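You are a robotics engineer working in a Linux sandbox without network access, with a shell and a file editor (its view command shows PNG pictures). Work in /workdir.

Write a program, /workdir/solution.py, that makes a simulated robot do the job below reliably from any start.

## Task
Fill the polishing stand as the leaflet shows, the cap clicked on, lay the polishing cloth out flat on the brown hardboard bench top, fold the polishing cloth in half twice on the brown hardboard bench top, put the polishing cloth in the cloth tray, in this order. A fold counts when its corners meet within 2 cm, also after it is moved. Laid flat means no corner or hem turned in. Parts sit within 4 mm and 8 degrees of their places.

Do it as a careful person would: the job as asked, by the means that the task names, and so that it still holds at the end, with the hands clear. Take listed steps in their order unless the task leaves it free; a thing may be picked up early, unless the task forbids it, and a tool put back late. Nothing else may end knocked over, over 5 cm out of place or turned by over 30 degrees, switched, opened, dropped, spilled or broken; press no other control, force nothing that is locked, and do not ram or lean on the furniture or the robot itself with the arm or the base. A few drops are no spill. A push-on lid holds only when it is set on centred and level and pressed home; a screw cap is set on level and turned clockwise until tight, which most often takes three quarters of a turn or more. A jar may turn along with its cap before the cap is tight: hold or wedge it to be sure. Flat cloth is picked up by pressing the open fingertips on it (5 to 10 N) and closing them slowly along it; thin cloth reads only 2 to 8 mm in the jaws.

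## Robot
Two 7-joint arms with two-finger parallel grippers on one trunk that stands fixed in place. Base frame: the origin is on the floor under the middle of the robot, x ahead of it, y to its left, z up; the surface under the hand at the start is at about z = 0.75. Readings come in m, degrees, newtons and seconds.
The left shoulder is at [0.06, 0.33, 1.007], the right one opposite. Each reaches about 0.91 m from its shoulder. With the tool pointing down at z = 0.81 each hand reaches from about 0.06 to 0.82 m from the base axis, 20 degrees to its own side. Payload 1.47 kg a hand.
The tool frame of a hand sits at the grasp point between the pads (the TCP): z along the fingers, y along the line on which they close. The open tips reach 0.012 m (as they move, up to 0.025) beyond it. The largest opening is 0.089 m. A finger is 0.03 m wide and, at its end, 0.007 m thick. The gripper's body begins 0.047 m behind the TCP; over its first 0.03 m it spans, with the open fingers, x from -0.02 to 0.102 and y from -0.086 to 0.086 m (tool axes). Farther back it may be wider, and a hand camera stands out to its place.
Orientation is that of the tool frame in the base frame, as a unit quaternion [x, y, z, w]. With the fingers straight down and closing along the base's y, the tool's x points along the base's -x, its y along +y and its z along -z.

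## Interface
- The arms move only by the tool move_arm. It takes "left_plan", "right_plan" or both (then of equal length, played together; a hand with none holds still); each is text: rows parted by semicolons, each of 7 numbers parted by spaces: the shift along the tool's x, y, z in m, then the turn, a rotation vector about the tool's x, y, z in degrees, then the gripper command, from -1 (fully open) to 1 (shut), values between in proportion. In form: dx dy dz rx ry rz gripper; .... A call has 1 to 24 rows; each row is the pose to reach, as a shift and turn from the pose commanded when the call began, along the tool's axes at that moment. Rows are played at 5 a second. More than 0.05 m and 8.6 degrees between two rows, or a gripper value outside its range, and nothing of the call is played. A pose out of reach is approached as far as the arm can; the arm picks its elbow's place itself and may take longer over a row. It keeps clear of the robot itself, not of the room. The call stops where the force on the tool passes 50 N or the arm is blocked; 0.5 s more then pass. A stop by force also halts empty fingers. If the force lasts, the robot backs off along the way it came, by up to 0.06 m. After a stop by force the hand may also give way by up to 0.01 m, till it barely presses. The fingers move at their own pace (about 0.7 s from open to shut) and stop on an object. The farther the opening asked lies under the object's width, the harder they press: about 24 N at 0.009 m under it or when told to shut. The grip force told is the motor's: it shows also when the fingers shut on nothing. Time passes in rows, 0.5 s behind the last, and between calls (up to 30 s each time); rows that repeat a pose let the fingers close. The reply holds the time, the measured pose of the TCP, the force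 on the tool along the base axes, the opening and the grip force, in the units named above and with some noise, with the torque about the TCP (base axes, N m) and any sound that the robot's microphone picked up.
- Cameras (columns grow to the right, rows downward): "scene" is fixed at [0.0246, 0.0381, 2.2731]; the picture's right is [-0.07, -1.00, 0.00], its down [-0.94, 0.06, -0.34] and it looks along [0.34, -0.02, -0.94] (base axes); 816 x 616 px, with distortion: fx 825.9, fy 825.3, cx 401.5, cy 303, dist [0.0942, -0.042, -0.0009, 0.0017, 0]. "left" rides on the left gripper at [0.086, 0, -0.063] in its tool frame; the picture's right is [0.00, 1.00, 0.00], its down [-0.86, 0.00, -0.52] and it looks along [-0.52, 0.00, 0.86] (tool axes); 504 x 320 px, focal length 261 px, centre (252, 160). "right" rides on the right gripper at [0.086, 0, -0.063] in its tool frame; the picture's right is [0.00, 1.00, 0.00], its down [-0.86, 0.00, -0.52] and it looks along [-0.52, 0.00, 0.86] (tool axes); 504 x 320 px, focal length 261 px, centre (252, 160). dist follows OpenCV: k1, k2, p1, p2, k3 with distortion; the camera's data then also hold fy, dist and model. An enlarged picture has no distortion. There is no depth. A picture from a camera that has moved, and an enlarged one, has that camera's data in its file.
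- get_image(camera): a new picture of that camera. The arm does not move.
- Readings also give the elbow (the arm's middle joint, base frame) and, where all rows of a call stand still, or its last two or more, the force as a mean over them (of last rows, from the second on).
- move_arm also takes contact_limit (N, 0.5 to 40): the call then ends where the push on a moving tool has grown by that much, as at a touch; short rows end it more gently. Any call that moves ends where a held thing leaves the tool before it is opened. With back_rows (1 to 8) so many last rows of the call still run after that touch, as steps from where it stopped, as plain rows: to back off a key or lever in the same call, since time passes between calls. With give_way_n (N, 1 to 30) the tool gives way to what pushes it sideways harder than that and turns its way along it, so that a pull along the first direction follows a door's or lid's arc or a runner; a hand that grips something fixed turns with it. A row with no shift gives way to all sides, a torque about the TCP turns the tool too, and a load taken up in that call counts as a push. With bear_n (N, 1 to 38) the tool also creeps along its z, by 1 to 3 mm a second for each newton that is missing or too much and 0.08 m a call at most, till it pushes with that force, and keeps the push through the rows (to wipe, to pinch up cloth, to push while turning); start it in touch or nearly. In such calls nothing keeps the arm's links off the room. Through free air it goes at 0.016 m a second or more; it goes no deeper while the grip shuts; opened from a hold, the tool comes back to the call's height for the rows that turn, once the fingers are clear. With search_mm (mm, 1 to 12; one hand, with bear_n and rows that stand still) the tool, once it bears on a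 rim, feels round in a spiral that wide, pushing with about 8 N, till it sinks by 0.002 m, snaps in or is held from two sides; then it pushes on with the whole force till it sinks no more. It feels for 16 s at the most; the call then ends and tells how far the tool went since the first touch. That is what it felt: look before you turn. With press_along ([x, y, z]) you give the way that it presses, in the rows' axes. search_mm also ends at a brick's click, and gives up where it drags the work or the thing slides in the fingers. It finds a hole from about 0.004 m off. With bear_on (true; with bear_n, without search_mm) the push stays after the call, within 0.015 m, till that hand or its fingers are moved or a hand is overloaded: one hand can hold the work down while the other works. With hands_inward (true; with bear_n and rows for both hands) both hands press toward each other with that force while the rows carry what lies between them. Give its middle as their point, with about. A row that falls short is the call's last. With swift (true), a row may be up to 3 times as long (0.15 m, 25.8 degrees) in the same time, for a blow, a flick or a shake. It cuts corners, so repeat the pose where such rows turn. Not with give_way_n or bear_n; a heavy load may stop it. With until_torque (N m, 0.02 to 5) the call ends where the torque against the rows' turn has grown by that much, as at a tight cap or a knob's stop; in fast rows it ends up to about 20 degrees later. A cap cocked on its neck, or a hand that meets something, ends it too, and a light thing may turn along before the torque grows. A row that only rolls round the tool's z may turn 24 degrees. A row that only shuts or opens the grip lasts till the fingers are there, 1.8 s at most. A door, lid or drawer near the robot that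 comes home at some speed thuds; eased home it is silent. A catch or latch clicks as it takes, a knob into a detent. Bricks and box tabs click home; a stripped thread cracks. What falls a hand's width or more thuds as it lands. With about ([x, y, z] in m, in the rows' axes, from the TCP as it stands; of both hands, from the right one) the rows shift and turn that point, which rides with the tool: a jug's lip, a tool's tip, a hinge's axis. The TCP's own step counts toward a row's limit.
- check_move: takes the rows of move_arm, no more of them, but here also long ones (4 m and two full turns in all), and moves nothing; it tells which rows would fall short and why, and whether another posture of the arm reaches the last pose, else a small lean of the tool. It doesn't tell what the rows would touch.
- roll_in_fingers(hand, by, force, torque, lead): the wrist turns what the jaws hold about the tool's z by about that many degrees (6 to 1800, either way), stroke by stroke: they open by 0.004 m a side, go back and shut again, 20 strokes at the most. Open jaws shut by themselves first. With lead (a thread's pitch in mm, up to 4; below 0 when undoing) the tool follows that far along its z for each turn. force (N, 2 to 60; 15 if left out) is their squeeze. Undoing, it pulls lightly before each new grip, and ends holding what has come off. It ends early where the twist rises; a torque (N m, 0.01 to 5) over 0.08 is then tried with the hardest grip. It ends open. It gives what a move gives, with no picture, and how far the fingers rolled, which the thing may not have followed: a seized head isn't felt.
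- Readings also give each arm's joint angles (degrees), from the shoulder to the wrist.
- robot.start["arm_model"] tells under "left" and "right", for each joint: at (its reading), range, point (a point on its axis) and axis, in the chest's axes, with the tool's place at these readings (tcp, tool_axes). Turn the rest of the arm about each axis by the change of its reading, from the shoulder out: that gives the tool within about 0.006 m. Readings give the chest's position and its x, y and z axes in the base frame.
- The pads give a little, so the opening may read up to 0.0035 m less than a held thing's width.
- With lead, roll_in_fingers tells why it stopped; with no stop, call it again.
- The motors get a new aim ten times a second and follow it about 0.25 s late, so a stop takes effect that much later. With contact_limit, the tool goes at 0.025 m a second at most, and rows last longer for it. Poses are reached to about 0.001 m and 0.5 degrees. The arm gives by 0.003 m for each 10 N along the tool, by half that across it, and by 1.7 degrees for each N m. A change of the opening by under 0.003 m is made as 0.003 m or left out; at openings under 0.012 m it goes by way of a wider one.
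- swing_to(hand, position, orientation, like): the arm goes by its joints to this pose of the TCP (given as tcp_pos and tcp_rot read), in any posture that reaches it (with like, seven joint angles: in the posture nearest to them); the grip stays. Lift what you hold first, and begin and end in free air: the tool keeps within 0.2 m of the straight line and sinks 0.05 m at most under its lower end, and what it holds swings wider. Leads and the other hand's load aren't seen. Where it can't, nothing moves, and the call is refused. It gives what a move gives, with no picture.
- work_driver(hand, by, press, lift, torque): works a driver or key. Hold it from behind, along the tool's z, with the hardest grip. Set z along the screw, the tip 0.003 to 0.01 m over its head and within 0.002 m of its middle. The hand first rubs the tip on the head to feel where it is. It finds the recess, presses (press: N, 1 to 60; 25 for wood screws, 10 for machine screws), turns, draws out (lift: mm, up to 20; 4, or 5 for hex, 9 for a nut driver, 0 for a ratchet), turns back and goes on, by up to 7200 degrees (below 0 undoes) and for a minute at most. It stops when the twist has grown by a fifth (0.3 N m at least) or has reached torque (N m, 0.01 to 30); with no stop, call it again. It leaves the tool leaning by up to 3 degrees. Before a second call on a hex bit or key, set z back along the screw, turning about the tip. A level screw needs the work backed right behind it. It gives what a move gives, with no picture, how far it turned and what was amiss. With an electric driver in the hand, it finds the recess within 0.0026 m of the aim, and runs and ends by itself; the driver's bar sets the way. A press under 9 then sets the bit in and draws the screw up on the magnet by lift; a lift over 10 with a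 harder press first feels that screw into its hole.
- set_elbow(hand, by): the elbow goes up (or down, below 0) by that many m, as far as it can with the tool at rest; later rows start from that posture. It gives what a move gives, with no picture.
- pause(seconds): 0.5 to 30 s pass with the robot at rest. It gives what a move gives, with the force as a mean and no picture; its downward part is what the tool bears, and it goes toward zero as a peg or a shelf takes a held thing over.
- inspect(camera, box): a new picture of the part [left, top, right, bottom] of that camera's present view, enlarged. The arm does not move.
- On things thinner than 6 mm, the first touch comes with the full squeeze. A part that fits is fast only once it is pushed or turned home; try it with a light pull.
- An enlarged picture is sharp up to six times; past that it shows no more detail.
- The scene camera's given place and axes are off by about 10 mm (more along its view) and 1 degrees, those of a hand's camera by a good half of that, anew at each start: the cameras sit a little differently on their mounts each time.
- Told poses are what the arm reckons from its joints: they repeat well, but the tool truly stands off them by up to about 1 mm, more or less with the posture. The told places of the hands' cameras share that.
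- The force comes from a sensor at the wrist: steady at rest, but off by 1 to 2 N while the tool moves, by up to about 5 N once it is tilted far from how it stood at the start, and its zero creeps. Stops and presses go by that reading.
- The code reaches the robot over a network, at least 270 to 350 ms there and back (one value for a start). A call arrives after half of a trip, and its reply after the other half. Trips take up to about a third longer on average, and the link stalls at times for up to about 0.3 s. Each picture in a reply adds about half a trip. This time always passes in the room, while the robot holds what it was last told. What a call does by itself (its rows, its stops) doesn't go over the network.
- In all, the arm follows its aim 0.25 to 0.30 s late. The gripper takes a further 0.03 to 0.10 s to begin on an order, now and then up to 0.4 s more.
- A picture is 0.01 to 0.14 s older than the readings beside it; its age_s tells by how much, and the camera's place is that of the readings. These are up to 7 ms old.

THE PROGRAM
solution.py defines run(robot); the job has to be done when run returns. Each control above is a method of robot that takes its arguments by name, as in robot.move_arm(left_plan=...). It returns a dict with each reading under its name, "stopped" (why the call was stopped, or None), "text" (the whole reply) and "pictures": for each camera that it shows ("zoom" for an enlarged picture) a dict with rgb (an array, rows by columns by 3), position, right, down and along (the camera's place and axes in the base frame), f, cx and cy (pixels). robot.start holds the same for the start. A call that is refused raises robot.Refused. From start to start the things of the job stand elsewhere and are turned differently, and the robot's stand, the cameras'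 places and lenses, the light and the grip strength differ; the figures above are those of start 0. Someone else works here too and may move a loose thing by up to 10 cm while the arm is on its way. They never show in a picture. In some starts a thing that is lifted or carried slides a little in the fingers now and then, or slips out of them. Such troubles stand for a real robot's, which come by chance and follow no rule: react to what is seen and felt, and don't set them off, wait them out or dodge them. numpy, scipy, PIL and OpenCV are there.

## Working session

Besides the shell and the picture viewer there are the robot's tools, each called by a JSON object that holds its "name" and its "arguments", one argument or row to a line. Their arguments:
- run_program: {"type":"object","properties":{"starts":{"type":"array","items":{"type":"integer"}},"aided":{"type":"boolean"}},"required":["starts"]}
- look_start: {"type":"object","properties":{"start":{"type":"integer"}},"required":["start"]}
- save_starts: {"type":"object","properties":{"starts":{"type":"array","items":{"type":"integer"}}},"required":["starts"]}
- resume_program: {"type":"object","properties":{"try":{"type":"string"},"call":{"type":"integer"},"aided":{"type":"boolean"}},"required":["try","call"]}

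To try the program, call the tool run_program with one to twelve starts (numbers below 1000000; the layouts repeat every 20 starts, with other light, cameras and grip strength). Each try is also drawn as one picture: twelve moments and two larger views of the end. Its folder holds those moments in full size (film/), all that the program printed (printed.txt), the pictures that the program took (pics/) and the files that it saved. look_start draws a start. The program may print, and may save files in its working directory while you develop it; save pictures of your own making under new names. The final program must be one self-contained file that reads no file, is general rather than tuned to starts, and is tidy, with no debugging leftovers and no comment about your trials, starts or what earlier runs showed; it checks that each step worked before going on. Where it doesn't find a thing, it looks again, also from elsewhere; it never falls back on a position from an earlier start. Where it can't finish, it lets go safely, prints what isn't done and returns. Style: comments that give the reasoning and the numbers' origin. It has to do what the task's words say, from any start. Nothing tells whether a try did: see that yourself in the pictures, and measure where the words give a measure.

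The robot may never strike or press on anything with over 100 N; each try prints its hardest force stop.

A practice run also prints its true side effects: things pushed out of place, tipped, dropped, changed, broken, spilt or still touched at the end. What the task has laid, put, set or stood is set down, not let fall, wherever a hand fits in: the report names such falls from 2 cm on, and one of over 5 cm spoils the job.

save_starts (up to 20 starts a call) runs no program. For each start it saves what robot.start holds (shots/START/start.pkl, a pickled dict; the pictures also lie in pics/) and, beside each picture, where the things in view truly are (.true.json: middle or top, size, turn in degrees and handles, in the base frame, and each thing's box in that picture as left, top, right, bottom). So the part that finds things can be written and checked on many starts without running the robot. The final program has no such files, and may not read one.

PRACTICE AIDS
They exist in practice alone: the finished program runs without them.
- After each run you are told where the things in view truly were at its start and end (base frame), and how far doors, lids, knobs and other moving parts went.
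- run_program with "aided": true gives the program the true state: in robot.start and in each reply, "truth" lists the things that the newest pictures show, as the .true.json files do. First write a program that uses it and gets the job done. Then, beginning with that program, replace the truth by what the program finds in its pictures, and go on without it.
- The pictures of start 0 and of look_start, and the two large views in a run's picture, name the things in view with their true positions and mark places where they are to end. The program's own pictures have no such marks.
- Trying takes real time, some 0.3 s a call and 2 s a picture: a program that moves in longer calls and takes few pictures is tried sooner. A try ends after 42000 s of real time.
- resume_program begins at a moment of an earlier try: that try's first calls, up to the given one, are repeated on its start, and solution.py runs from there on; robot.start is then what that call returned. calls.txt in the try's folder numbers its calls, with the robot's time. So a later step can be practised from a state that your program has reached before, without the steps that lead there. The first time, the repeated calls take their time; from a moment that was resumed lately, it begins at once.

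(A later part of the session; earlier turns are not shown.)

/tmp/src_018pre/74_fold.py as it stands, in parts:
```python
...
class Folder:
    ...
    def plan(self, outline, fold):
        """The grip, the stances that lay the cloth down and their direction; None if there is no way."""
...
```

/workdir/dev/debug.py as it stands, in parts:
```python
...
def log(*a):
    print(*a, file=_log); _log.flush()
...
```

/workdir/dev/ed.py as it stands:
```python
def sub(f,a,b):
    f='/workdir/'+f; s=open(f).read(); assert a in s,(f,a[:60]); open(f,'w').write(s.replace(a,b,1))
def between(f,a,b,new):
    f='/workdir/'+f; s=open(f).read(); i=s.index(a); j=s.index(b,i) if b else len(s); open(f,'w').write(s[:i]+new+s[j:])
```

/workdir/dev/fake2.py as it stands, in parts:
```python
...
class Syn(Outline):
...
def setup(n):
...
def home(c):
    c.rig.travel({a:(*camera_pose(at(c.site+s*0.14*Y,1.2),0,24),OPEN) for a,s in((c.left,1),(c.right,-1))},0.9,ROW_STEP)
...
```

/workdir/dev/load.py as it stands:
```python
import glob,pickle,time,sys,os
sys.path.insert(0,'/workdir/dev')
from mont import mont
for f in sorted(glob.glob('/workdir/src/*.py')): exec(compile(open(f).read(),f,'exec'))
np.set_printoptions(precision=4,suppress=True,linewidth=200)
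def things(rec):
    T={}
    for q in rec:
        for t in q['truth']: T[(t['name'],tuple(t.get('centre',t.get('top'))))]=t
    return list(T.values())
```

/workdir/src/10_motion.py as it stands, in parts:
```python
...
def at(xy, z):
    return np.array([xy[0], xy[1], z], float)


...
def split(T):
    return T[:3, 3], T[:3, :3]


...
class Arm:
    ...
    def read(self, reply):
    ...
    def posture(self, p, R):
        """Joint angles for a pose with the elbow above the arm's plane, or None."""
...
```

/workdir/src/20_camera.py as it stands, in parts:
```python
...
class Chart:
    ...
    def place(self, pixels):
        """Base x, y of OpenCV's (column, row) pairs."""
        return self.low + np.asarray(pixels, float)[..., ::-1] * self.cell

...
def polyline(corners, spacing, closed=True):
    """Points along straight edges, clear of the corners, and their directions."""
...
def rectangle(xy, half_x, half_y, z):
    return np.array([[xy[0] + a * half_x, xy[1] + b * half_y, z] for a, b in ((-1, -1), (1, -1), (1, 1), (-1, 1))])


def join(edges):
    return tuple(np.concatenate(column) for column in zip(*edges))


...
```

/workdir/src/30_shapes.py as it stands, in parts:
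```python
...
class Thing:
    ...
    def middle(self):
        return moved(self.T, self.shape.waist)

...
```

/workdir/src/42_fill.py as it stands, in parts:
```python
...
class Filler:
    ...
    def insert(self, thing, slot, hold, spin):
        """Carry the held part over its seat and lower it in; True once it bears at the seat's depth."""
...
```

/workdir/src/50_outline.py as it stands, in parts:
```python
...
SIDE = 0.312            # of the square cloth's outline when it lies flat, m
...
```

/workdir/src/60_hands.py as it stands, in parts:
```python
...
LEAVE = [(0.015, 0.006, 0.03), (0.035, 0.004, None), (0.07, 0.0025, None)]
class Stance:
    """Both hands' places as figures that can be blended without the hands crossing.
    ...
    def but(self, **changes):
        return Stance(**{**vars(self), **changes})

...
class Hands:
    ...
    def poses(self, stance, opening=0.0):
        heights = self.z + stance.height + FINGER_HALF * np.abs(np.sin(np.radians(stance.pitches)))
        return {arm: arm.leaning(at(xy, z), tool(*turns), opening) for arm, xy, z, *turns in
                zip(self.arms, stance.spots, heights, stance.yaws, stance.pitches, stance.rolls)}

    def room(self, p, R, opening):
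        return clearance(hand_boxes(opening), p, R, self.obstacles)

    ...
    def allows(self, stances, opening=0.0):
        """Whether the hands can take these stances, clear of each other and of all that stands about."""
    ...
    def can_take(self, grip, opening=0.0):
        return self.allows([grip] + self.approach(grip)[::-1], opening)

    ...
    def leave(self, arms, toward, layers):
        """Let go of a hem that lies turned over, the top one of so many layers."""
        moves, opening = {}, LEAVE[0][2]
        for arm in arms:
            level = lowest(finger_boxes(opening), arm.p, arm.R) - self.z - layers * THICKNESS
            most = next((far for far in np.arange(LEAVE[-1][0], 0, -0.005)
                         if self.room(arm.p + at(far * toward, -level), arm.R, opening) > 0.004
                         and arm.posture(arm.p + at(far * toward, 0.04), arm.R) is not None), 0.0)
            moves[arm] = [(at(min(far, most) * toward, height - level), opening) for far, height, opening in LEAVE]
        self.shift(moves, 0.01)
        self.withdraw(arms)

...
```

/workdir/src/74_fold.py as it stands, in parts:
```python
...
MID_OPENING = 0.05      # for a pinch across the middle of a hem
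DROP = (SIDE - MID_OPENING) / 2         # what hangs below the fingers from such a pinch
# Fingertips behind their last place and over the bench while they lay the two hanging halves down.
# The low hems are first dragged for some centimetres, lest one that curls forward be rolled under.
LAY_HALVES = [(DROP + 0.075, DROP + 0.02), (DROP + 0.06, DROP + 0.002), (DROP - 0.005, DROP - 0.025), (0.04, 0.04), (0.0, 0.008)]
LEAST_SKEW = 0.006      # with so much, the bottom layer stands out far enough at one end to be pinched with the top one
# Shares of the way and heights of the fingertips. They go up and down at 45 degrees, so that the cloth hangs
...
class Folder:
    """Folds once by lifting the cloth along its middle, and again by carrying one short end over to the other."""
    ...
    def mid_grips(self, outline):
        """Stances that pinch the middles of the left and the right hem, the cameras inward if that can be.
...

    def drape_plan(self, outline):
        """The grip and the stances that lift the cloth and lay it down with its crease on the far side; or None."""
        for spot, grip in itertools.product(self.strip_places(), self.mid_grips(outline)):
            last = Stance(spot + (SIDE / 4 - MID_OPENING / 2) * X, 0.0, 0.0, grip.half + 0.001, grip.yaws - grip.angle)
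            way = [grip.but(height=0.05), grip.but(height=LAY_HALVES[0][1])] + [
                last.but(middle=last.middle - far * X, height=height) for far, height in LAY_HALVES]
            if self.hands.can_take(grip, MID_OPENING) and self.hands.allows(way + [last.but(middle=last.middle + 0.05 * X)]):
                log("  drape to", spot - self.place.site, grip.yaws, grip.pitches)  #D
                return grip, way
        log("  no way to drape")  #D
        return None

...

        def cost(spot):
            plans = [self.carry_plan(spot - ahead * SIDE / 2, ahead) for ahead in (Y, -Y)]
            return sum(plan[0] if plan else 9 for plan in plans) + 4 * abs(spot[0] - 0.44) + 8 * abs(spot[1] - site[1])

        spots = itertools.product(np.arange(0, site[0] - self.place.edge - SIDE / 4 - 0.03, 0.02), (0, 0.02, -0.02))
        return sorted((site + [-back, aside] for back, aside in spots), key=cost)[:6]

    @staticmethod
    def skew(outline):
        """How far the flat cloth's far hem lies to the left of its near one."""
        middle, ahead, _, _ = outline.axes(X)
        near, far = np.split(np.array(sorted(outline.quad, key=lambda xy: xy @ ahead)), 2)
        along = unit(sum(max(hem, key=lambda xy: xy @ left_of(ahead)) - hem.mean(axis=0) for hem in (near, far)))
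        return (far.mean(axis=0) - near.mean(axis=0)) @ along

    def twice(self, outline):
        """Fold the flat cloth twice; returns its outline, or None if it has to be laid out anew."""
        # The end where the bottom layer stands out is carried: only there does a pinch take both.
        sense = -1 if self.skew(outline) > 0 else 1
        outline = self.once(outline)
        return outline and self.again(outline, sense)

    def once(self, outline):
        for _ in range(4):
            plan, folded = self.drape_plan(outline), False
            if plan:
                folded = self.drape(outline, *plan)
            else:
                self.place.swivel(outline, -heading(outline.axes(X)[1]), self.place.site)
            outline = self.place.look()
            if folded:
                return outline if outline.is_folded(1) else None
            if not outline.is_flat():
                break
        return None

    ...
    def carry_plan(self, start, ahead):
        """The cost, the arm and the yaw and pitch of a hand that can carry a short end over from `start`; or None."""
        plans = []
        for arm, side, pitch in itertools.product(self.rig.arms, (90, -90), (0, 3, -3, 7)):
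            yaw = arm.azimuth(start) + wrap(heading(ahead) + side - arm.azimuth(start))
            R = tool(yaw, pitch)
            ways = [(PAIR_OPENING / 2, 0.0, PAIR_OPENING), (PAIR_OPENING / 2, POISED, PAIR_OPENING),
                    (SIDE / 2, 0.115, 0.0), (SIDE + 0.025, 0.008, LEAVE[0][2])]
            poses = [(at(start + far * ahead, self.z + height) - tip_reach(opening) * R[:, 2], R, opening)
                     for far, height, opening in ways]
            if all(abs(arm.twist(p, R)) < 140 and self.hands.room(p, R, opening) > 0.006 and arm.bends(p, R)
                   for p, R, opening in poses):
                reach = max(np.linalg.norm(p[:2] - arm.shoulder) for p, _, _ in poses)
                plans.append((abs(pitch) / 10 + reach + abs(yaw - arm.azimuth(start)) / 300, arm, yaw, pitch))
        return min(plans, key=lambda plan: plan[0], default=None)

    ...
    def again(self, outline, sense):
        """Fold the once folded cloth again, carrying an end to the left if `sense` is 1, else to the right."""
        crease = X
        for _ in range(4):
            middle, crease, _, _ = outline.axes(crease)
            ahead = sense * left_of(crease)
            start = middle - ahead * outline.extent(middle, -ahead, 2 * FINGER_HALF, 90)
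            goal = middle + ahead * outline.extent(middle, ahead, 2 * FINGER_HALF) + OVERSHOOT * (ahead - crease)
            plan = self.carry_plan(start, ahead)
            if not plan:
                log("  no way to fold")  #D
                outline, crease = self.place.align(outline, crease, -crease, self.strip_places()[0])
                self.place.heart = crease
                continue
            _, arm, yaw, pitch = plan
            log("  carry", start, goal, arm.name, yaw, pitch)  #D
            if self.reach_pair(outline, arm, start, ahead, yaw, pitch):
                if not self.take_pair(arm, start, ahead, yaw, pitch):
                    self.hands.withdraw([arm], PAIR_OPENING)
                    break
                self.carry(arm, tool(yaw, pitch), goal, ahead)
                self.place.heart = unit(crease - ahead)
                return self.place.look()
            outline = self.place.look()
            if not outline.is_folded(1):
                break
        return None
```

```bash
cd /workdir && python3 - <<'E'
import glob,re
rows=[]
for f in sorted(glob.glob('runs/104_start*/log.txt')):
    L=open(f).read().split('\n'); s=f.split('start')[1][:3]
    for i,l in enumerate(L):
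        m=re.match(r'  GAPS (carry|stow) #(\d+) half \w+ quarter (\w+) \[(.*)\] xy (\d+)',l)
        if m:
            tip=None
            for k in L[i+1:i+4]:
                if k.startswith('  top tip'): tip=int(k.split()[2]); break
                if k.startswith('LOOK'): break
            rows.append((m[1],s,int(m[2]),m[3],tip,int(float(m[4].split()[-1])),int(m[5])))
for kind in('carry','stow'):
    R=[r for r in rows if r[0]==kind]
    ok=[r for r in R if r[4] is not None and r[4]<17.5]
    print(kind,len(R),'accepted',len(ok),' '.join('%d:%d'%(r[4],r[5]) for r in sorted(ok,key=lambda r:r[4])))
    print('  bad accepted',[r[1:] for r in ok if r[5]>19])
    print('  rejected',' '.join('%s:%d'%(r[4],r[5]) for r in R if r not in ok))
E
python3 dev/tab2.py 104 | cut -c1-170
```

```text
carry 31 accepted 22 2:10 4:8 5:8 7:9 9:10 9:13 9:12 10:23 10:13 12:14 12:17 13:29 13:12 13:12 14:14 14:17 14:18 15:15 15:16 16:14 16:17 17:16
  bad accepted [('154', 37, 'True', 13, 29, 27), ('158', 52, 'True', 10, 23, 23)]
  rejected 27:18 23:51 28:25 22:22 18:18 20:73 28:33 36:10 19:18
stow 49 accepted 24 4:12 4:13 5:14 5:7 5:12 6:14 7:15 8:8 9:19 9:15 10:8 10:11 10:10 11:14 11:18 11:11 12:12 13:7 13:14 13:12 13:13 14:14 15:17 16:14
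  bad accepted []
  rejected None:18 None:11 None:13 None:12 None:15 None:8 None:15 None:11 None:7 None:13 None:19 None:14 None:12 None:12 None:15 None:15 None:7 None:5 None:13 None:12 None:13 None:11 None:11 None:14 None:9
153 10 G 18 sk 12 w7.8/7.8 2301 r0 z0   4   6   1   9 | flat   4   6   1   9 | dr   6  -9 /   6 -17 z   1   8  21  17 | x   1  -6   0   5 y  -7  -3   0 -17 z  28  17  17 
153 33 G 15 sk  6 w8.5/7.8 2301 r2 z0   6   8   1  15 | flat   7   7   1   8 | dr   2  -7 /  -2  -3 z   1   9   7   1 | x   0  -7   0  -3 y   6   0   0  -1 z  13   1   2 
153 47 G 14 sk  4 w8.5/8.1 0123 r1 z0   7  17   5   1 | flat   7   8   4   1 | dr   3 -10 /   2  -2 z   7  19   8   1 | x  -1  -2   0   1 y  -1   3   0  -2 z  15   2   3 
154  5 G 10 sk  0 w8.0/8.0 2103 r1 z0   9   1   1   1 | flat   2   1   1   1 | dr   5  -6 /   3  -2 z   1   3   3   1 | x   2  -3   0   1 y  -9  -5   0  -2 z   6   3   3 
154 20 G 14 sk  1 w6.5/6.5 1230 r0 z0   7   6   1   1 | flat   7   6   1   1 | dr   2  -2 /   4   1 z   1   2   2   1 | x  -6  -3   0   5 y   6  11   0   0 z   7   5   3 
154 37 G 29 sk  9 w8.0/7.7 2301 r2 z0   2  20   3   9 | flat   3   9   3   9 | dr  -3 -10 /   2  -4 z   2  16   5   1 | x   2  18   0   2 y  10 -12   0  -4 z  13   4   3 
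154 60 G 51 sk  9 w8.0/8.0 0321 r0 z0   1   1   5   5 | flat   1   1   5   5 | dr   4  -5 /  36  -7 z   1   2   4   1 | x  -1  -6   0  38 y -10  -5   0 -21 z  21  21   2 
155  7 G  9 sk  7 w7.2/6.8 0321 r0 z0   1   1   1   1 | flat   1   1   1   1 | dr   5  -3 /   1  -4 z   1   2   4   2 | x  -3  -5   0   1 y  -4   2   0  -3 z   7   5   3 
155 30 G 25 sk  7 w7.5/7.5 0321 r2 z0   9  14   1   7 | flat   9   9   1   1 | dr   2  -7 /   3  -2 z   1  13   8   7 | x   6  -3   0   1 y  -4  -6   0  -2 z  27   5   5 
155 54 G 22 sk 13 w7.2/7.2 2103 r1 z0   9   3   1   4 | flat   9   1   1   5 | dr   1  -5 /   4  -5 z   1   2   6   1 | x   4   1   0   3 y  -1   6   0  -4 z  23   9   3 
156 20 G 17 sk  9 w8.3/8.0 0321 r2 z0   1   1   1  10 | flat   1   1   1   6 | dr   2  -9 /   0  -3 z   1   2  10   1 | x   2   4   0   1 y -11  -7   0   1 z  13  12   2 
156 37 G  8 sk  1 w8.3/8.3 2301 r0 z0   1   3   1   1 | flat   1   3   1   1 | dr   6  -5 /  -2   0 z   2   3   6   1 | x  -4  -8   0  -3 y  -1   2   0   0 z   6   2   3 
156 64 G 10 sk  1 w8.0/8.0 2301 r1 z0   1   6   1   1 | flat   1   6   1   1 | dr   5  -2 /   1  -3 z   6   7   5   3 | x   0  -3   0   0 y  -7   2   0  -4 z   7   4   2 
157 19 G 17 sk  4 w8.5/7.5 2301 r1 z0  11  12   1   7 | flat   7   5   1   7 | dr   3  -7 /   2  -3 z   1   8   3   1 | x   0   0   0   2 y -12  -6   0  -3 z  15   4   3 
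157 33 G 18 sk  2 w7.2/7.2 1230 r0 z0   4   4   1   1 | flat   4   4   1   1 | dr   0  -2 /   2   5 z   1   6   2   1 | x  -5   0   0   2 y  -3   7   0   3 z  16   6   2 
157 59 G 73 sk  9 w8.1/8.1 2301 r0 z0   5  12   1  16 | flat   5  12   1  16 | dr  -4  -6 /  52 -44 z   1  21   1   1 | x  -6  -6   0  56 y -11  -6   0 -44 z  20   1   1 
158 32 G 33 sk 11 w8.4/8.4 0123 r0 z0   1   1   8  11 | flat   1   1   8  11 | dr -10 -28 /   1  -1 z   8   3  10   1 | x   4  10   0   0 y -16 -26   0  -1 z  28  20  11 
158 52 G 23 sk  7 w8.7/8.4 0123 r0 z0   3  17   2   1 | flat   3  17   2   1 | dr  -3  -7 /  21  -5 z   1  20   1   1 | x   1   4   0 -19 y   5   1   0   5 z  10   2   1 
159 12 G 14 sk  2 w7.3/6.7 1032 r1 z0   7   1  17   6 | flat   7   1   7   6 | dr   3   1 /   5   0 z   1   2   9   1 | x  -2   1   0   5 y  -5   7   0  -2 z  13   9   7 
159 32 G 13 sk  9 w8.4/8.4 2103 r2 z0   1   6   1  13 | flat   1   6   1  10 | dr   5  -6 /   6  -1 z   1   8   4   1 | x  -3  -6   0   6 y  -7  -4   0  -1 z   9   1   3 
159 45 G 16 sk 11 w7.6/7.6 0321 r1 z0   1   7   4   1 | flat   1   7   2   1 | dr   1 -10 /   0  -5 z   1   8   7   5 | x  -4  -2   0  -1 y  -8  -3   0  -6 z  16   4   3 
161 18 G 10 sk  4 w7.1/7.1 2301 r0 z0   1   4   1   1 | flat   1   4   1   1 | dr   4  -5 /  -1  -2 z   1   6   4   1 | x  -1  -6   0  -1 y  -9  -4   0  -2 z   8   4   5 
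161 35 G 12 sk  4 w7.1/6.7 2301 r0 z0   1   1   1   6 | flat   1   1   1   6 | dr   5 -10 /   0  -3 z   1   2   4   1 | x   7  -1   0   0 y   6   7   0  -2 z   6   4   2 
164 15 G  8 sk  5 w8.2/8.2 0321 r2 z0   1  24   1  17 | flat   1   5   1   7 | dr   2  -7 /   1  -2 z   2  11   8   1 | x  -2  -5   0   2 y   2   1   0   0 z   5   4   3 
164 36 G 18 sk  2 w8.2/8.2 0321 r1 z0   2   1   9   1 | flat   2   1   2   1 | dr   8  -6 /   1  -2 z   1   1   3   2 | x   3  -3   0   1 y  -7  -2   0  -2 z  18  19   3 
164 53 G 16 sk  7 w7.4/7.4 0321 r1 z0   4  11  11   1 | flat   5   5   3   1 | dr   0  -4 /   4  -2 z   1   8   9   5 | x  -2  -4   0   3 y  -8  -3   0  -3 z  15   2   3 
166 27 G 17 sk  1 w7.7/7.3 0123 r1 z0  13   1   1  11 | flat   5   1   1   1 | dr   3  -4 /   5  -2 z   1   1   2   1 | x  -3  -3   0   4 y  -5   1   0  -2 z  16  16   3 
168 33 G 13 sk  4 w8.4/8.4 2301 r2 z0   1   1   1  16 | flat   1   1   1   1 | dr   8  -6 /   2  -6 z   1   2   5   1 | x  -1  -7   0   1 y  -2   3   0  -5 z   8   8   3 
168 44 G 12 sk  0 w7.9/7.9 2103 r1 z0   3   1   1   9 | flat   4   1   1   2 | dr   1  -6 /  -1   4 z   1   2   5   1 | x  -3  -5   0  -1 y   6   6   0   5 z  13  12   3 
169 11 G 18 sk  6 w7.5/7.2 2103 r1 z0   8  10   1   2 | flat   7   2   1   2 | dr  -2  -6 /   2   0 z   1   4   3   1 | x   1   0   0   0 y  10   9   0   0 z  16   6   3 
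169 35 G 12 sk 10 w8.1/8.1 2301 r0 z0   1   4   1   7 | flat   1   4   1   7 | dr   5 -11 /   3  -5 z   7   8   9   1 | x   1  -2   0   2 y  -6  -4   0  -4 z  12   3   2 
```

```bash
cd /workdir && cat dev/fake5.py; cat src/35_bench.py; sed -n 100,135p src/30_shapes.py; cat dev/ed.py
```

```text
exec(open('/workdir/dev/fake2.py').read().split("if __name__")[0])
import random
F=sorted(glob.glob('/workdir/runs/103_start14[01]/rel_*.pkl'))
for f in F[:6]:
    d=pickle.load(open(f,'rb'))
    for s in d['spots']:
        views=[View(p,s['mount'],0.089,s['bench']) for p in s['pics']]; t=time.process_time()
        h=tip_height(views,s['xy'],unit(s['xy']-d['middle']),d['z'],0.014 if 'flat' in f or 'ruck' in f else 0.04)
        print(f[-16:],'%.0f'%(1000*h),[round(1000*q[2]-750) for q in d['C'] if np.linalg.norm(q[:2]-s['xy'])<0.06],'%.2f'%(time.process_time()-t))
Fake.pause=lambda s,**k:dict(s.s)
Fake.inspect=lambda s,**k:dict(pictures=dict(zoom=s.start['pictures']['left']))
for n in (0,7):
    c=setup(n); home(c); k=Corners(c); o=Syn(c.site,0.156,0.156,3); q=Syn(c.site,0.082,0.082,3); h=Syn(c.site-[0.03,0],0.079,0.156,2)
    tip_height=lambda *a:random.choice([0.003,0.02])
    print(k.uncurl(o,0.008)); home(c)
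    seq=[h,q]; c.look=lambda:(home(c),seq.pop(0) if seq else q)[1]
    print(Folder(c).twice(o),c.heart); print(k.settle(q,c.z,c.look))
    t=Syn(c.tray.T[:2,3],0.082,0.082,heading(c.tray.T[:,0])); c.look_at_tray=lambda:t; print(Stower(c).put_away(q),c.heart)
# ----------------------------------------------------------------------------
# The bench
# ----------------------------------------------------------------------------

BENCH_HEIGHT = 0.75     # "about", says the description; calibration refines it
LEAFLET_HEIGHT = 0.27


def largest_patch(mask):
    count, labels, stats, _ = cv2.connectedComponentsWithStats(mask)
    return (labels == 1 + stats[1:, cv2.CC_STAT_AREA].argmax()).astype(np.uint8) if count > 1 else mask


def opened(mask, cells):
    return cv2.morphologyEx(mask.astype(np.uint8), cv2.MORPH_OPEN, np.ones((cells, cells), np.uint8))


class Bench:
    """The bench top's height and outline, and the leaflet that stands on it."""

    def __init__(self):
        self.z = BENCH_HEIGHT
        self.chart = Chart([0.12, -0.7], [1.0, 0.95], 0.002)
        self.seen = np.zeros(self.chart.shape, np.uint8)
        self.top, self.inland = self.seen, None
        self.behind = np.zeros_like(self.seen)
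        self.leaflet = np.zeros((0, 3))

    def add(self, views):
        """Widen the known top by what these views show of it; the top is convex."""
        self.seen = self.seen | largest_patch(opened(votes(views, "bench", self.chart, self.z) > 0.6, 9))
        if not self.seen.any():
            raise Trouble("the bench was not found")
        self.top = cv2.fillConvexPoly(np.zeros_like(self.seen), cv2.convexHull(cv2.findNonZero(self.seen)), 1)
        self.inland = cv2.distanceTransform(np.pad(self.top, 1), cv2.DIST_L2, 5)[1:-1, 1:-1] * self.chart.cell

    def margin(self, xy):
        """How far the outermost of these places is from the bench's edge."""
        return self.chart.lookup(self.inland, np.reshape(xy, (-1, 2))).min()

    @property
    def clear(self):
        """The part of the top on which things may lie: all but the leaflet's place."""
        return self.top * (1 - self.behind)

    def find_leaflet(self, views, stand):
        """All views agree on the leaflet's white only along its foot, whence it leans back 1 in 2."""
        beyond = self.chart.points(0)[..., 0] > stand.T[0, 3] + 0.06
        white = largest_patch(opened((votes(views, "white", self.chart, self.z) > 0.6) * self.top * beyond, 5))
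        # Failing that, all behind the stand is kept out of.
        foot = stand.T[:2, 3] + np.array([[0.08, -0.3], [0.08, 0.26]])
        if white.any():
            hull = self.chart.place(cv2.approxPolyDP(cv2.convexHull(cv2.findNonZero(white)), 3, True)[:, 0])
            edges = [np.array(sorted(edge, key=lambda xy: xy[1])) for edge in zip(hull, np.roll(hull, 1, axis=0))]
            edges = [edge for edge in edges if 0.35 < edge[1, 1] - edge[0, 1] < 0.46]
            foot = min(edges, key=lambda edge: edge[:, 0].sum(), default=foot)
        along = unit(foot[1] - foot[0])
        ends, back = foot + np.outer([-0.015, 0.015], along), -left_of(along)
        log("leaflet", foot.ravel())  #D
        self.leaflet = np.array([at(xy + back * height / 2, self.z + height) for xy in np.linspace(*ends, 45)
                                 for height in np.arange(0, LEAFLET_HEIGHT, 0.01)])
        area = self.chart.pixel(np.r_[ends - 0.004 * back, ends[::-1] + back]).round().astype(np.int32)
        self.behind = cv2.fillConvexPoly(np.zeros_like(self.seen), area, 1)
BOTTLE = Shape("bottle", "navy", [lathe((0.0195, 0.002), (0.0195, 0.063), (0.017, 0.070), (0.011, 0.077)),
                                  lathe((0.0087, 0.078), (0.0087, 0.091))], [], 0)
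CAP = Shape("cap", "yellow", [lathe((0.012, 0.0), (0.012, 0.017))], [], 0)

# The stand's own frame has the pockets behind (+x), the ring on the right (-y).
PLATE_TOP, BLOCK_TOP, RING_TOP, PEG_TOP = 0.008, 0.030, 0.032, 0.038
POCKETS = [(0.032, y) for y in (0.090, 0.048, 0.006, -0.036)]               # in the order of BARS
PEGS = [(-0.034, y) for y in (0.081, 0.027, -0.027, -0.081)]
RING = (0.030, -0.084)
STAND = Shape("stand", "wood",
              [box_corners([-0.0595, -0.1145, 0.002], [0.0595, 0.1145, 0.0075]),
               box_corners([0.011, -0.057, PLATE_TOP], [0.053, 0.111, BLOCK_TOP]),
               lathe((0.0245, PLATE_TOP), (0.0245, RING_TOP), xy=RING)],
              [rectangle([0.032, 0.027], 0.021, 0.084, BLOCK_TOP), circle(RING, 0.0245, RING_TOP)]
              + [rectangle(xy, 0.0145, 0.0145, BLOCK_TOP) for xy in POCKETS]
              + [circle(xy, 0.0026, PEG_TOP - 0.001, 12) for xy in PEGS], 360)
TRAY_FLOOR = 0.004
TRAY_HALF, TRAY_TOP = 0.115, 0.030
TRAY = Shape("tray", "grey", [np.concatenate([lathe((0.008, 0.002), (0.008, TRAY_TOP), xy=xy) for xy in
                                              rectangle([0, 0], TRAY_HALF - 0.008, TRAY_HALF - 0.008, 0)])], [], 90)


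def fit_pose(shape, T, views, slack, reaches=(0.004, 0.002, 0.001), axes=None):
    """Refine a thing's pose until its model's edges lie on the pictures'.

    `slack` tells how far it may shift (m) along and turn (radians) about each
    of `axes`, the base's by default. Returns the pose and the share of the
    model's edge that is found where it should be.
    """
    slack = np.asarray(slack, float)
    free = slack > 0
    axes = np.eye(3) if axes is None else axes
    pivot = moved(T, shape.waist)

    def pose(x):
        step = np.zeros(6)
def sub(f,a,b):
    f='/workdir/'+f; s=open(f).read(); assert a in s,(f,a[:60]); open(f,'w').write(s.replace(a,b,1))
def between(f,a,b,new):
    f='/workdir/'+f; s=open(f).read(); i=s.index(a); j=s.index(b,i) if b else len(s); open(f,'w').write(s[:i]+new+s[j:])
```

```bash
cd /workdir && cat dev/fake2.py | head -70; cp -r src dev/src_bak_0500
```

```text
"""kinematic dry run with a synthetic cloth outline: checks planning for every layout"""
import sys,os,pickle,time
exec(open('/workdir/dev/load.py').read())
log=print
from scipy.spatial.transform import Rotation as Ro
class Fake:
    class Refused(Exception): pass
    def __init__(s,n):
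        s.start=pickle.load(open('/workdir/shots/%d/start.pkl'%n,'rb')); s.s=dict(s.start); s.s.update(stopped=None,text=''); s.rows=0
    def move_arm(s,**k):
        for a in('left','right'):
            if a+'_plan' in k:
                rows=np.array([[float(x) for x in r.split()] for r in k[a+'_plan'].split(';')]); prev=np.zeros(7)
                for r in rows:
                    assert np.linalg.norm(r[:3]-prev[:3])<=0.05 and np.degrees((Ro.from_rotvec(np.radians(r[3:6]))*Ro.from_rotvec(np.radians(prev[3:6])).inv()).magnitude())<=8.6 and abs(r[6])<=1,(r,prev); prev=r
                R=Ro.from_quat(s.s[a+'_tcp_rot']); s.s[a+'_tcp_pos']=s.s[a+'_tcp_pos']+R.apply(r[:3]); s.s[a+'_tcp_rot']=(R*Ro.from_rotvec(np.radians(r[3:6]))).as_quat()
                s.s[a+'_width']=max(0.0065,(1-r[6])/2*0.089)
        s.rows+=len(rows)+4
        return dict(s.s)
class Syn(Outline):
    def __init__(o,c,hx,hy,yaw):
        ch=Chart(c-0.4,c+0.4,0.001); P=c+rectangle([0,0],hx,hy,0)[:,:2]@turn(UP,yaw)[:2,:2].T
        class V:
            clear=1.0
            def mask(v,k): return 0.0
            def sample(v,im,pts):
                m=cv2.fillConvexPoly(np.zeros(ch.shape,np.float32),(ch.pixel(P)*16).round().astype(np.int32),1,shift=4)
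                v.k=getattr(v,'k',0)+1
                return np.ones(ch.shape,np.float32) if v.k==1 else 1-m
        Outline.__init__(o,[V()],ch,0.75)
def setup(n):
    b,t,_=pickle.load(open('/workdir/dev/layouts.pkl','rb'))[n]; b=np.array(b[:2])
    rig=Rig(Fake(n)); bench=Bench(); P=bench.chart.points(0)
    bench.top=((np.abs(P[...,0]-b[0])<0.37)&(np.abs(P[...,1]-b[1])<0.64)).astype(np.uint8); bench.inland=cv2.distanceTransform(np.pad(bench.top,1),cv2.DIST_L2,5)[1:-1,1:-1]*0.002
    stand=Thing(STAND,frame(at(b+[-0.065,0.335],0.75)))
    leaf=np.array([at(b+[0.06+h/2,y],0.75+h) for y in np.linspace(0.07,0.52,45) for h in np.arange(0,0.27,0.01)])
    bench.leaflet=leaf; c=Workplace(rig,bench,stand,np.concatenate([stand.cloud,moved(stand.T@frame(at(RING,0.02)),BOTTLE.cloud),leaf]))
    global find_fixture
    find_fixture=lambda *a:(frame(at(t['centre'],0.75),turn(UP,t['yaw'])),1.0)
    c.find_tray([]); c.choose_site(); c.in_place=lambda *a:True
    return c
def home(c):
    c.rig.travel({a:(*camera_pose(at(c.site+s*0.14*Y,1.2),0,24),OPEN) for a,s in((c.left,1),(c.right,-1))},0.9,ROW_STEP)
if __name__=='__main__':
  for n in map(int,sys.argv[1:]):
    print('=====',n); c=setup(n); home(c); o=Syn(c.site,0.156,0.156,3); sp=Spreader(c); fo=Folder(c); st=Stower(c)
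    def T(name,f):
        t=time.process_time(); r0=c.rig.robot.rows; r=f(); print(' ->',name,r,'cpu %.1fs rows %d'%(time.process_time()-t,c.rig.robot.rows-r0)); home(c)
    for spoil in (-1,1):
        sp.spoiled=[c.site+[spoil*0.156,y] for y in(-0.156,0.156)]; T('spread',lambda:sp.spread(o,False))
    T('brush',lambda:[sp.brush(o,a,0.02) for a in o.box])
    T('pull',lambda:sp.pull(o))
    for s in (1,-1):
      T('fold1 %d'%s,lambda:(lambda p:p and fo.fold(o,1,*p))(fo.plan(o,1,(s,))))
      o2=Syn(c.site,0.156,0.08,2)
      T('fold2 %d'%s,lambda:(lambda p:p and fo.fold(o2,2,*p))(fo.plan(o2,2,(s,))))
```

```bash
cd /workdir && cat > /tmp/e1.py <<'E'
import sys; sys.path.insert(0,'/workdir/dev')
from ed import *
sub('src/60_hands.py','''            most = next((far for far in np.arange(LEAVE[-1][0], 0, -0.005)
                         if self.room(arm.p + at(far * toward, -level), arm.R, opening) > 0.004
                         and arm.posture(arm.p + at(far * toward, 0.04), arm.R) is not None), 0.0)
''','''            # The stroke ends before the first thing in its way.
            most = max(itertools.takewhile(lambda far: self.room(arm.p + at(far * toward, -level), arm.R, opening) > 0.004
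                                           and arm.posture(arm.p + at(far * toward, 0.04), arm.R) is not None,
                                           np.linspace(0, LEAVE[-1][0], 15)), default=0.0)
            log("   stroke %.0f" % (1000 * most)) if most < 0.069 else None  #D
''')
between('src/74_fold.py','# Fingertips behind their last','LEAST_SKEW','''# Fingertips behind their last place and over the bench while they lay the two hanging halves down.
LAY_HALVES = [(DROP - 0.01, DROP - 0.035), (0.04, 0.04), (0.0, 0.008)]
''')
between('src/74_fold.py','    def drape_plan','    @staticmethod\n    def skew','''    def drapes(self, grip, spot):
        """Stances that lift the cloth and lay it down with its crease on the far side, the better way first.

        A low hem that curls forward is apt to be rolled under. The bench's edge strokes it
        straight; where the hands cannot get before that, it is dragged for some centimetres.
        """
        last = Stance(spot + (SIDE / 4 - MID_OPENING / 2) * X, 0.0, 0.0, grip.half + 0.001, grip.yaws - grip.angle)
        edge = last.middle[0] - self.place.edge + 0.025
        for start, touch in [(edge, (edge, DROP - 0.04))] + [(DROP + far, (DROP + far - 0.015, DROP)) for far in (0.12, 0.075)]:
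            swept = np.linspace(*last.but(half=SIDE / 2).spots, 30) - np.linspace(0, start, 30)[:, None, None] * X
            if start <= edge and self.place.fixtures.query(swept)[0].min() > 0.005:
                yield [grip.but(height=0.05), grip.but(height=DROP + 0.02)] + [
                    last.but(middle=last.middle - far * X, height=height) for far, height in [(start, DROP + 0.02), touch] + LAY_HALVES]

    def drape_plan(self, outline, sense):
        """The grip and the stances for the first fold; or None."""
        grips = [grip for grip in self.mid_grips(outline) if self.hands.can_take(grip, MID_OPENING)]
        for spot, grip in itertools.product(self.strip_places(sense * Y), grips):
            for way in self.drapes(grip, spot):
                if self.hands.allows(way + [way[-1].but(middle=way[-1].middle + 0.05 * X)]):
                    log("  drape to", spot - self.place.site, grip.yaws, grip.pitches, "run %.0f edge %.0f" % (1000 * (way[-1].middle - way[2].middle)[0], 1000 * (way[2].middle[0] - self.place.edge)))  #D
                    return grip, way
        log("  no way to drape")  #D
        return None

    def strip_places(self, ahead):
        """Middles for the once folded cloth; first those where a hand can best carry an end over toward `ahead`."""
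        site = self.place.site

        def cost(spot):
            # The cloth comes to lie within about 0.008 m of its place.
            plans = [self.carry_plan(spot - ahead * (SIDE / 2 + off), ahead) for off in (0.008, -0.008)]
            return sum(plan[0] if plan else 9 for plan in plans) + 4 * abs(spot[0] - 0.44) + 8 * abs(spot[1] - site[1])

        spots = itertools.product(np.arange(0, site[0] - self.place.edge - SIDE / 4 - 0.03, 0.02), np.arange(-0.06, 0.07, 0.015))
        spots = [site + [-back, aside] for back, aside in spots]
        return sorted((spot for spot in spots if self.place.fixtures.query(
            polyline(rectangle(spot, SIDE / 4, SIDE / 2, 0), 0.01)[0][:, :2])[0].min() > 0.015), key=cost)[:6] or [site]

''')
sub('src/74_fold.py','''        outline = self.once(outline)
''','''        outline = self.once(outline, sense)
''')
sub('src/74_fold.py','def once(self, outline):','def once(self, outline, sense):')
sub('src/74_fold.py','self.drape_plan(outline), False','self.drape_plan(outline, sense), False')
sub('src/74_fold.py','''                    (SIDE / 2, 0.115, 0.0), (SIDE + 0.025, 0.008, LEAVE[0][2])]
''','''                    (SIDE / 2, 0.115, 0.0)] + [(SIDE + far, 0.008, LEAVE[0][2]) for far in (0.025, 0.007, -0.011)]
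''')
sub('src/74_fold.py','self.strip_places()[0]','self.strip_places(-np.sign(ahead[1]) * Y)[0]')
E
python3 /tmp/e1.py; cat > dev/fake6.py <<'E'
exec(open('/workdir/dev/fake2.py').read().split("if __name__")[0])
for n in map(int,sys.argv[1:]):
    c=setup(n); home(c); f=Folder(c); o=Syn(c.site,0.156,0.156,2)
    for sense in(1,-1):
        t=time.process_time(); print(n,sense,'site',c.site.round(3),end=''); p=f.drape_plan(o,sense)
        if p:
            spot=p[1][-1].middle-(SIDE/4-MID_OPENING/2)*X; pl=[f.carry_plan(spot-sense*Y*(SIDE/2+k),sense*Y) for k in(0.008,-0.008)]
            print('      ',[q and (q[1].name,round(q[2]),q[3]) for q in pl],'cpu %.0f'%(time.process_time()-t))
E
(python3 dev/fake6.py $(seq 0 9) > /tmp/a.txt 2>&1 &  python3 dev/fake6.py $(seq 10 19) > /tmp/b.txt 2>&1; wait); cat /tmp/a.txt /tmp/b.txt | paste - - | cut -c1-210
```

```text
tray [ 0.58  -0.373] -126.0 1.0	site [0.505 0.005] [ 0.01  -0.005] -0.07011827350388994
0 1 site [0.505 0.005]  drape to [-0.06  0.  ] [-88.7866  91.2134] [0. 0.] run 244 edge -25	       [('right', 0, 0), ('right', 0, 0)] cpu 10
0 -1 site [0.505 0.005]  drape to [-0.06  0.  ] [-88.7866  91.2134] [0. 0.] run 244 edge -25	       [('left', 0, 0), ('left', 0, 0)] cpu 10
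tray [ 0.428 -0.293] -99.0 1.0	site [0.505 0.03 ] [0.01 0.02] -0.19885227239954245
1 1 site [0.505 0.03 ]  drape to [-0.06  0.  ] [-88.7866  91.2134] [0. 0.] run 244 edge -25	       [('right', 0, 0), ('left', 0, 0)] cpu 6
1 -1 site [0.505 0.03 ]  drape to [-0.06  0.03] [-88.7866  91.2134] [0. 0.] run 244 edge -25	       [('left', 0, 0), ('left', 0, 0)] cpu 6
tray [ 0.493 -0.309] -114.00000000000001 1.0	site [0.455 0.055] [ 0.01  -0.005] -0.08445658389498065
2 1 site [0.455 0.055]  drape to [-0.02  0.  ] [-88.7866  91.2134] [0. 0.] run 282 edge -25	       [('left', 0, 0), ('left', 0, 0)] cpu 9
2 -1 site [0.455 0.055]  drape to [-0.02   0.015] [-88.7866  91.2134] [0. 0.] run 282 edge -25	       [('left', 0, 0), ('left', 0, 0)] cpu 8
tray [ 0.542 -0.213] -96.00000000000001 1.0	site [0.465 0.12 ] [0.02 0.01] -0.1340813537963533
3 1 site [0.465 0.12 ]  drape to [-0.04  0.  ] [-88.7866  91.2134] [0. 0.] run 272 edge -25	       [('left', 0, 0), ('left', 0, 0)] cpu 14
3 -1 site [0.465 0.12 ]  drape to [-0.06  0.  ] [-88.7866  91.2134] [0. 0.] run 252 edge -25	       [('left', 0, 0), ('left', 0, 0)] cpu 10
tray [ 0.619 -0.285] -111.0 1.0	site [0.555 0.065] [0.01  0.005] -0.11617266641045418
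4 1 site [0.555 0.065]  drape to [-0.1  0. ] [-88.7866  91.2134] [0. 0.] run 202 edge -25	       [('left', 0, 0), ('left', 0, 0)] cpu 8
4 -1 site [0.555 0.065]  drape to [-0.1  0. ] [-88.7866  91.2134] [0. 0.] run 202 edge -25	       [('left', 0, 0), ('left', 0, 0)] cpu 8
tray [ 0.486 -0.284] -73.0 1.0	site [0.505 0.04 ] [0.01 0.03] -0.3519306857719291
5 1 site [0.505 0.04 ]  drape to [-0.06  0.  ] [-88.7866  91.2134] [0. 0.] run 244 edge -25	       [('left', 0, 0), ('left', 0, 0)] cpu 6
5 -1 site [0.505 0.04 ]  drape to [-0.06   0.015] [-88.7866  91.2134] [0. 0.] run 244 edge -25	       [('left', 0, 0), ('left', 0, 0)] cpu 5
tray [ 0.621 -0.076] -86.0 1.0	site [0.525 0.23 ] [-0.02  0.02] -0.5691038220617088
6 1 site [0.525 0.23 ]  drape to [-0.08  0.  ] [-88.7866  91.2134] [0. 0.] run 192 edge -25	       [('left', 0, 0), ('left', 0, 0)] cpu 8
6 -1 site [0.525 0.23 ]  drape to [-0.08  0.  ] [-88.7866  91.2134] [0. 0.] run 192 edge -25	       [('left', 0, 0), ('left', 0, 0)] cpu 8
tray [ 0.414 -0.181] -70.0 1.0	site [0.465 0.195] [ 0.02  -0.015] -0.0854530394357646
7 1 site [0.465 0.195]  drape to [-0.02  0.  ] [-88.7866  91.2134] [0. 0.] run 292 edge -25	       [('left', 0, 0), ('left', 0, 0)] cpu 28
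7 -1 site [0.465 0.195]  drape to [-0.02  0.  ] [-88.7866  91.2134] [0. 0.] run 292 edge -25	       [('left', 0, 0), ('left', 0, 0)] cpu 21
tray [ 0.46  -0.071] -92.0 1.0	site [0.525 0.23 ] [-0.02  0.02] -0.5902826827798241
8 1 site [0.525 0.23 ]  drape to [-0.08  0.  ] [-88.7866  91.2134] [0. 0.] run 192 edge -25	       [('left', 0, 0), ('left', 0, 0)] cpu 8
8 -1 site [0.525 0.23 ]  drape to [-0.08   0.045] [-88.7866  91.2134] [0. 0.] run 192 edge -25	       [('left', 0, 0), ('left', 0, 0)] cpu 7
tray [ 0.474 -0.081] -88.0 1.0	site [0.505 0.205] [0.01  0.045] -0.9139284170441395
9 1 site [0.505 0.205]  drape to [-0.1    0.015] [-88.7866  91.2134] [0. 0.] run 204 edge -25	       [('left', 0, 0), ('left', 0, 0)] cpu 5
9 -1 site [0.505 0.205]  drape to [-0.1   0.06] [-88.7866  91.2134] [0. 0.] run 204 edge -25	       [('left', 0, 0), ('left', 0, 0)] cpu 4
tray [ 0.639 -0.374] -101.0 1.0	site [ 0.555 -0.005] [ 0.01  -0.015] -0.060367005924421215
10 1 site [ 0.555 -0.005]  drape to [-0.1  0. ] [-88.7866  91.2134] [0. 0.] run 202 edge -25	       [('right', 0, 0), ('right', 0, 0)] cpu 11
10 -1 site [ 0.555 -0.005]  drape to [-0.1  0. ] [-88.7866  91.2134] [0. 0.] run 202 edge -25	       [('left', 0, 0), ('left', 0, 0)] cpu 11
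tray [ 0.563 -0.327] -82.0 1.0	site [0.555 0.015] [0.01  0.005] -0.09752047938734149
11 1 site [0.555 0.015]  drape to [-0.1  0. ] [-88.7866  91.2134] [0. 0.] run 202 edge -25	       [('right', 0, 0), ('right', 0, 0)] cpu 9
11 -1 site [0.555 0.015]  drape to [-0.1  0. ] [-88.7866  91.2134] [0. 0.] run 202 edge -25	       [('left', 0, 0), ('left', 0, 0)] cpu 8
tray [ 0.52  -0.229] -94.0 1.0	site [0.505 0.11 ] [ 0.01 -0.  ] -0.08120633399482069
12 1 site [0.505 0.11 ]  drape to [-0.06  0.  ] [-88.7866  91.2134] [0. 0.] run 244 edge -25	       [('left', 0, 0), ('left', 0, 0)] cpu 12
12 -1 site [0.505 0.11 ]  drape to [-0.06   0.015] [-88.7866  91.2134] [0. 0.] run 244 edge -25	       [('left', 0, 0), ('left', 0, 0)] cpu 9
tray [ 0.465 -0.278] -63.0 1.0	site [0.455 0.075] [0.01  0.015] -0.15555276845869168
13 1 site [0.455 0.075]  drape to [-0.04  0.  ] [-88.7866  91.2134] [0. 0.] run 262 edge -25	       [('left', 0, 0), ('left', 0, 0)] cpu 9
13 -1 site [0.455 0.075]  drape to [-0.02  0.  ] [-88.7866  91.2134] [0. 0.] run 282 edge -25	       [('left', 0, 0), ('left', 0, 0)] cpu 8
Traceback (most recent call last):	  File "/workdir/dev/fake6.py", line 3, in <module>
KeyError: 14	
```

```bash
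cd /workdir && cat > dev/fake6.py <<'E'
exec(open('/workdir/dev/fake2.py').read().split("if __name__")[0])
for n in map(int,sys.argv[1:]):
    log=lambda *a:None
    c=setup(n); home(c); f=Folder(c); o=Syn(c.site,0.156,0.156,2)
    for sense in(-1,):
        p=f.drape_plan(o,sense); w=p[1]
        print(n,c.site.round(3),[[(round(math.degrees(math.acos(-R[2,2]))),round(float(np.linalg.norm(q[:2]-a.shoulder)),2)) for a,(q,R) in c.hands.poses(s).items()] for s in w[2:5]])
E
(python3 dev/fake6.py 2 3 6 7 > /tmp/a.txt 2>&1 &  python3 dev/fake6.py 9 12 13 8 > /tmp/b.txt 2>&1; wait); cat /tmp/a.txt /tmp/b.txt | cut -c1-210; grep -c "edge 1" runs/10[34]_start1?7/log.txt runs/104_start156/log.txt; grep -h -B1 -E "SHORT|STOP call" runs/104_*/log.txt | grep -v "left the tool" | grep -E "SHORT|STOP" | cut -c1-150 | head
```

```text
2 [0.455 0.055] [[(0, 0.19), (0, 0.3)], [(0, 0.19), (0, 0.3)], [(0, 0.33), (0, 0.4)]]
3 [0.465 0.12 ] [[(0, 0.16), (0, 0.34)], [(6, 0.16), (0, 0.34)], [(0, 0.29), (0, 0.41)]]
6 [0.525 0.23 ] [[(0, 0.25), (0, 0.48)], [(0, 0.25), (0, 0.48)], [(0, 0.32), (0, 0.52)]]
7 [0.465 0.195] [[(0, 0.15), (0, 0.41)], [(9, 0.15), (0, 0.41)], [(0, 0.32), (0, 0.5)]]
9 [0.505 0.205] [[(0, 0.21), (0, 0.49)], [(0, 0.21), (0, 0.49)], [(0, 0.29), (0, 0.53)]]
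12 [0.505 0.11 ] [[(0, 0.2), (0, 0.37)], [(0, 0.2), (0, 0.37)], [(0, 0.32), (0, 0.45)]]
13 [0.455 0.075] [[(0, 0.18), (0, 0.3)], [(0, 0.18), (0, 0.3)], [(0, 0.33), (0, 0.4)]]
8 [0.525 0.23 ] [[(0, 0.26), (0, 0.52)], [(0, 0.26), (0, 0.52)], [(0, 0.33), (0, 0.56)]]
runs/103_start147/log.txt:4
runs/104_start157/log.txt:11
runs/104_start156/log.txt:10
   SHORT 0.054 ['right hand out of reach, approached as far as the arm can: row 2 (row 2: the arm is stretched; short by 0.008 m and 0.0 degrees)']
   SHORT 0.014 ['right hand out of reach, approached as far as the arm can: row 4 (row 4: the arm is stretched; short by 0.014 m and 0.0 degrees)']
   SHORT 0.034 ['right hand out of reach, approached as far as the arm can: row 4 (row 4: the arm is stretched; short by 0.014 m and 0.0 degrees)']
   SHORT 0.023 ['right hand out of reach, approached as far as the arm can: row 2 (row 2: the arm is stretched; short by 0.011 m and 0.0 degrees)']
   SHORT 0.055 ['right hand out of reach, approached as far as the arm can: row 2 (row 2: the arm is stretched; short by 0.008 m and 0.0 degrees)']
   SHORT 0.019 ['right hand out of reach, approached as far as the arm can: row 3 (row 3: the arm is stretched; short by 0.007 m and 0.0 degrees)']
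   SHORT 0.048 ['right hand out of reach, approached as far as the arm can: row 3 (row 3: the arm is stretched; short by 0.014 m and 0.0 degrees)']
   SHORT 0.025 ['right hand out of reach, approached as far as the arm can: row 3 (row 3: the arm is stretched; short by 0.012 m and 0.0 degrees)']
   SHORT 0.013 ['right hand out of reach, approached as far as the arm can: row 2 (row 2: the arm is stretched; short by 0.013 m and 0.0 degrees)']
```

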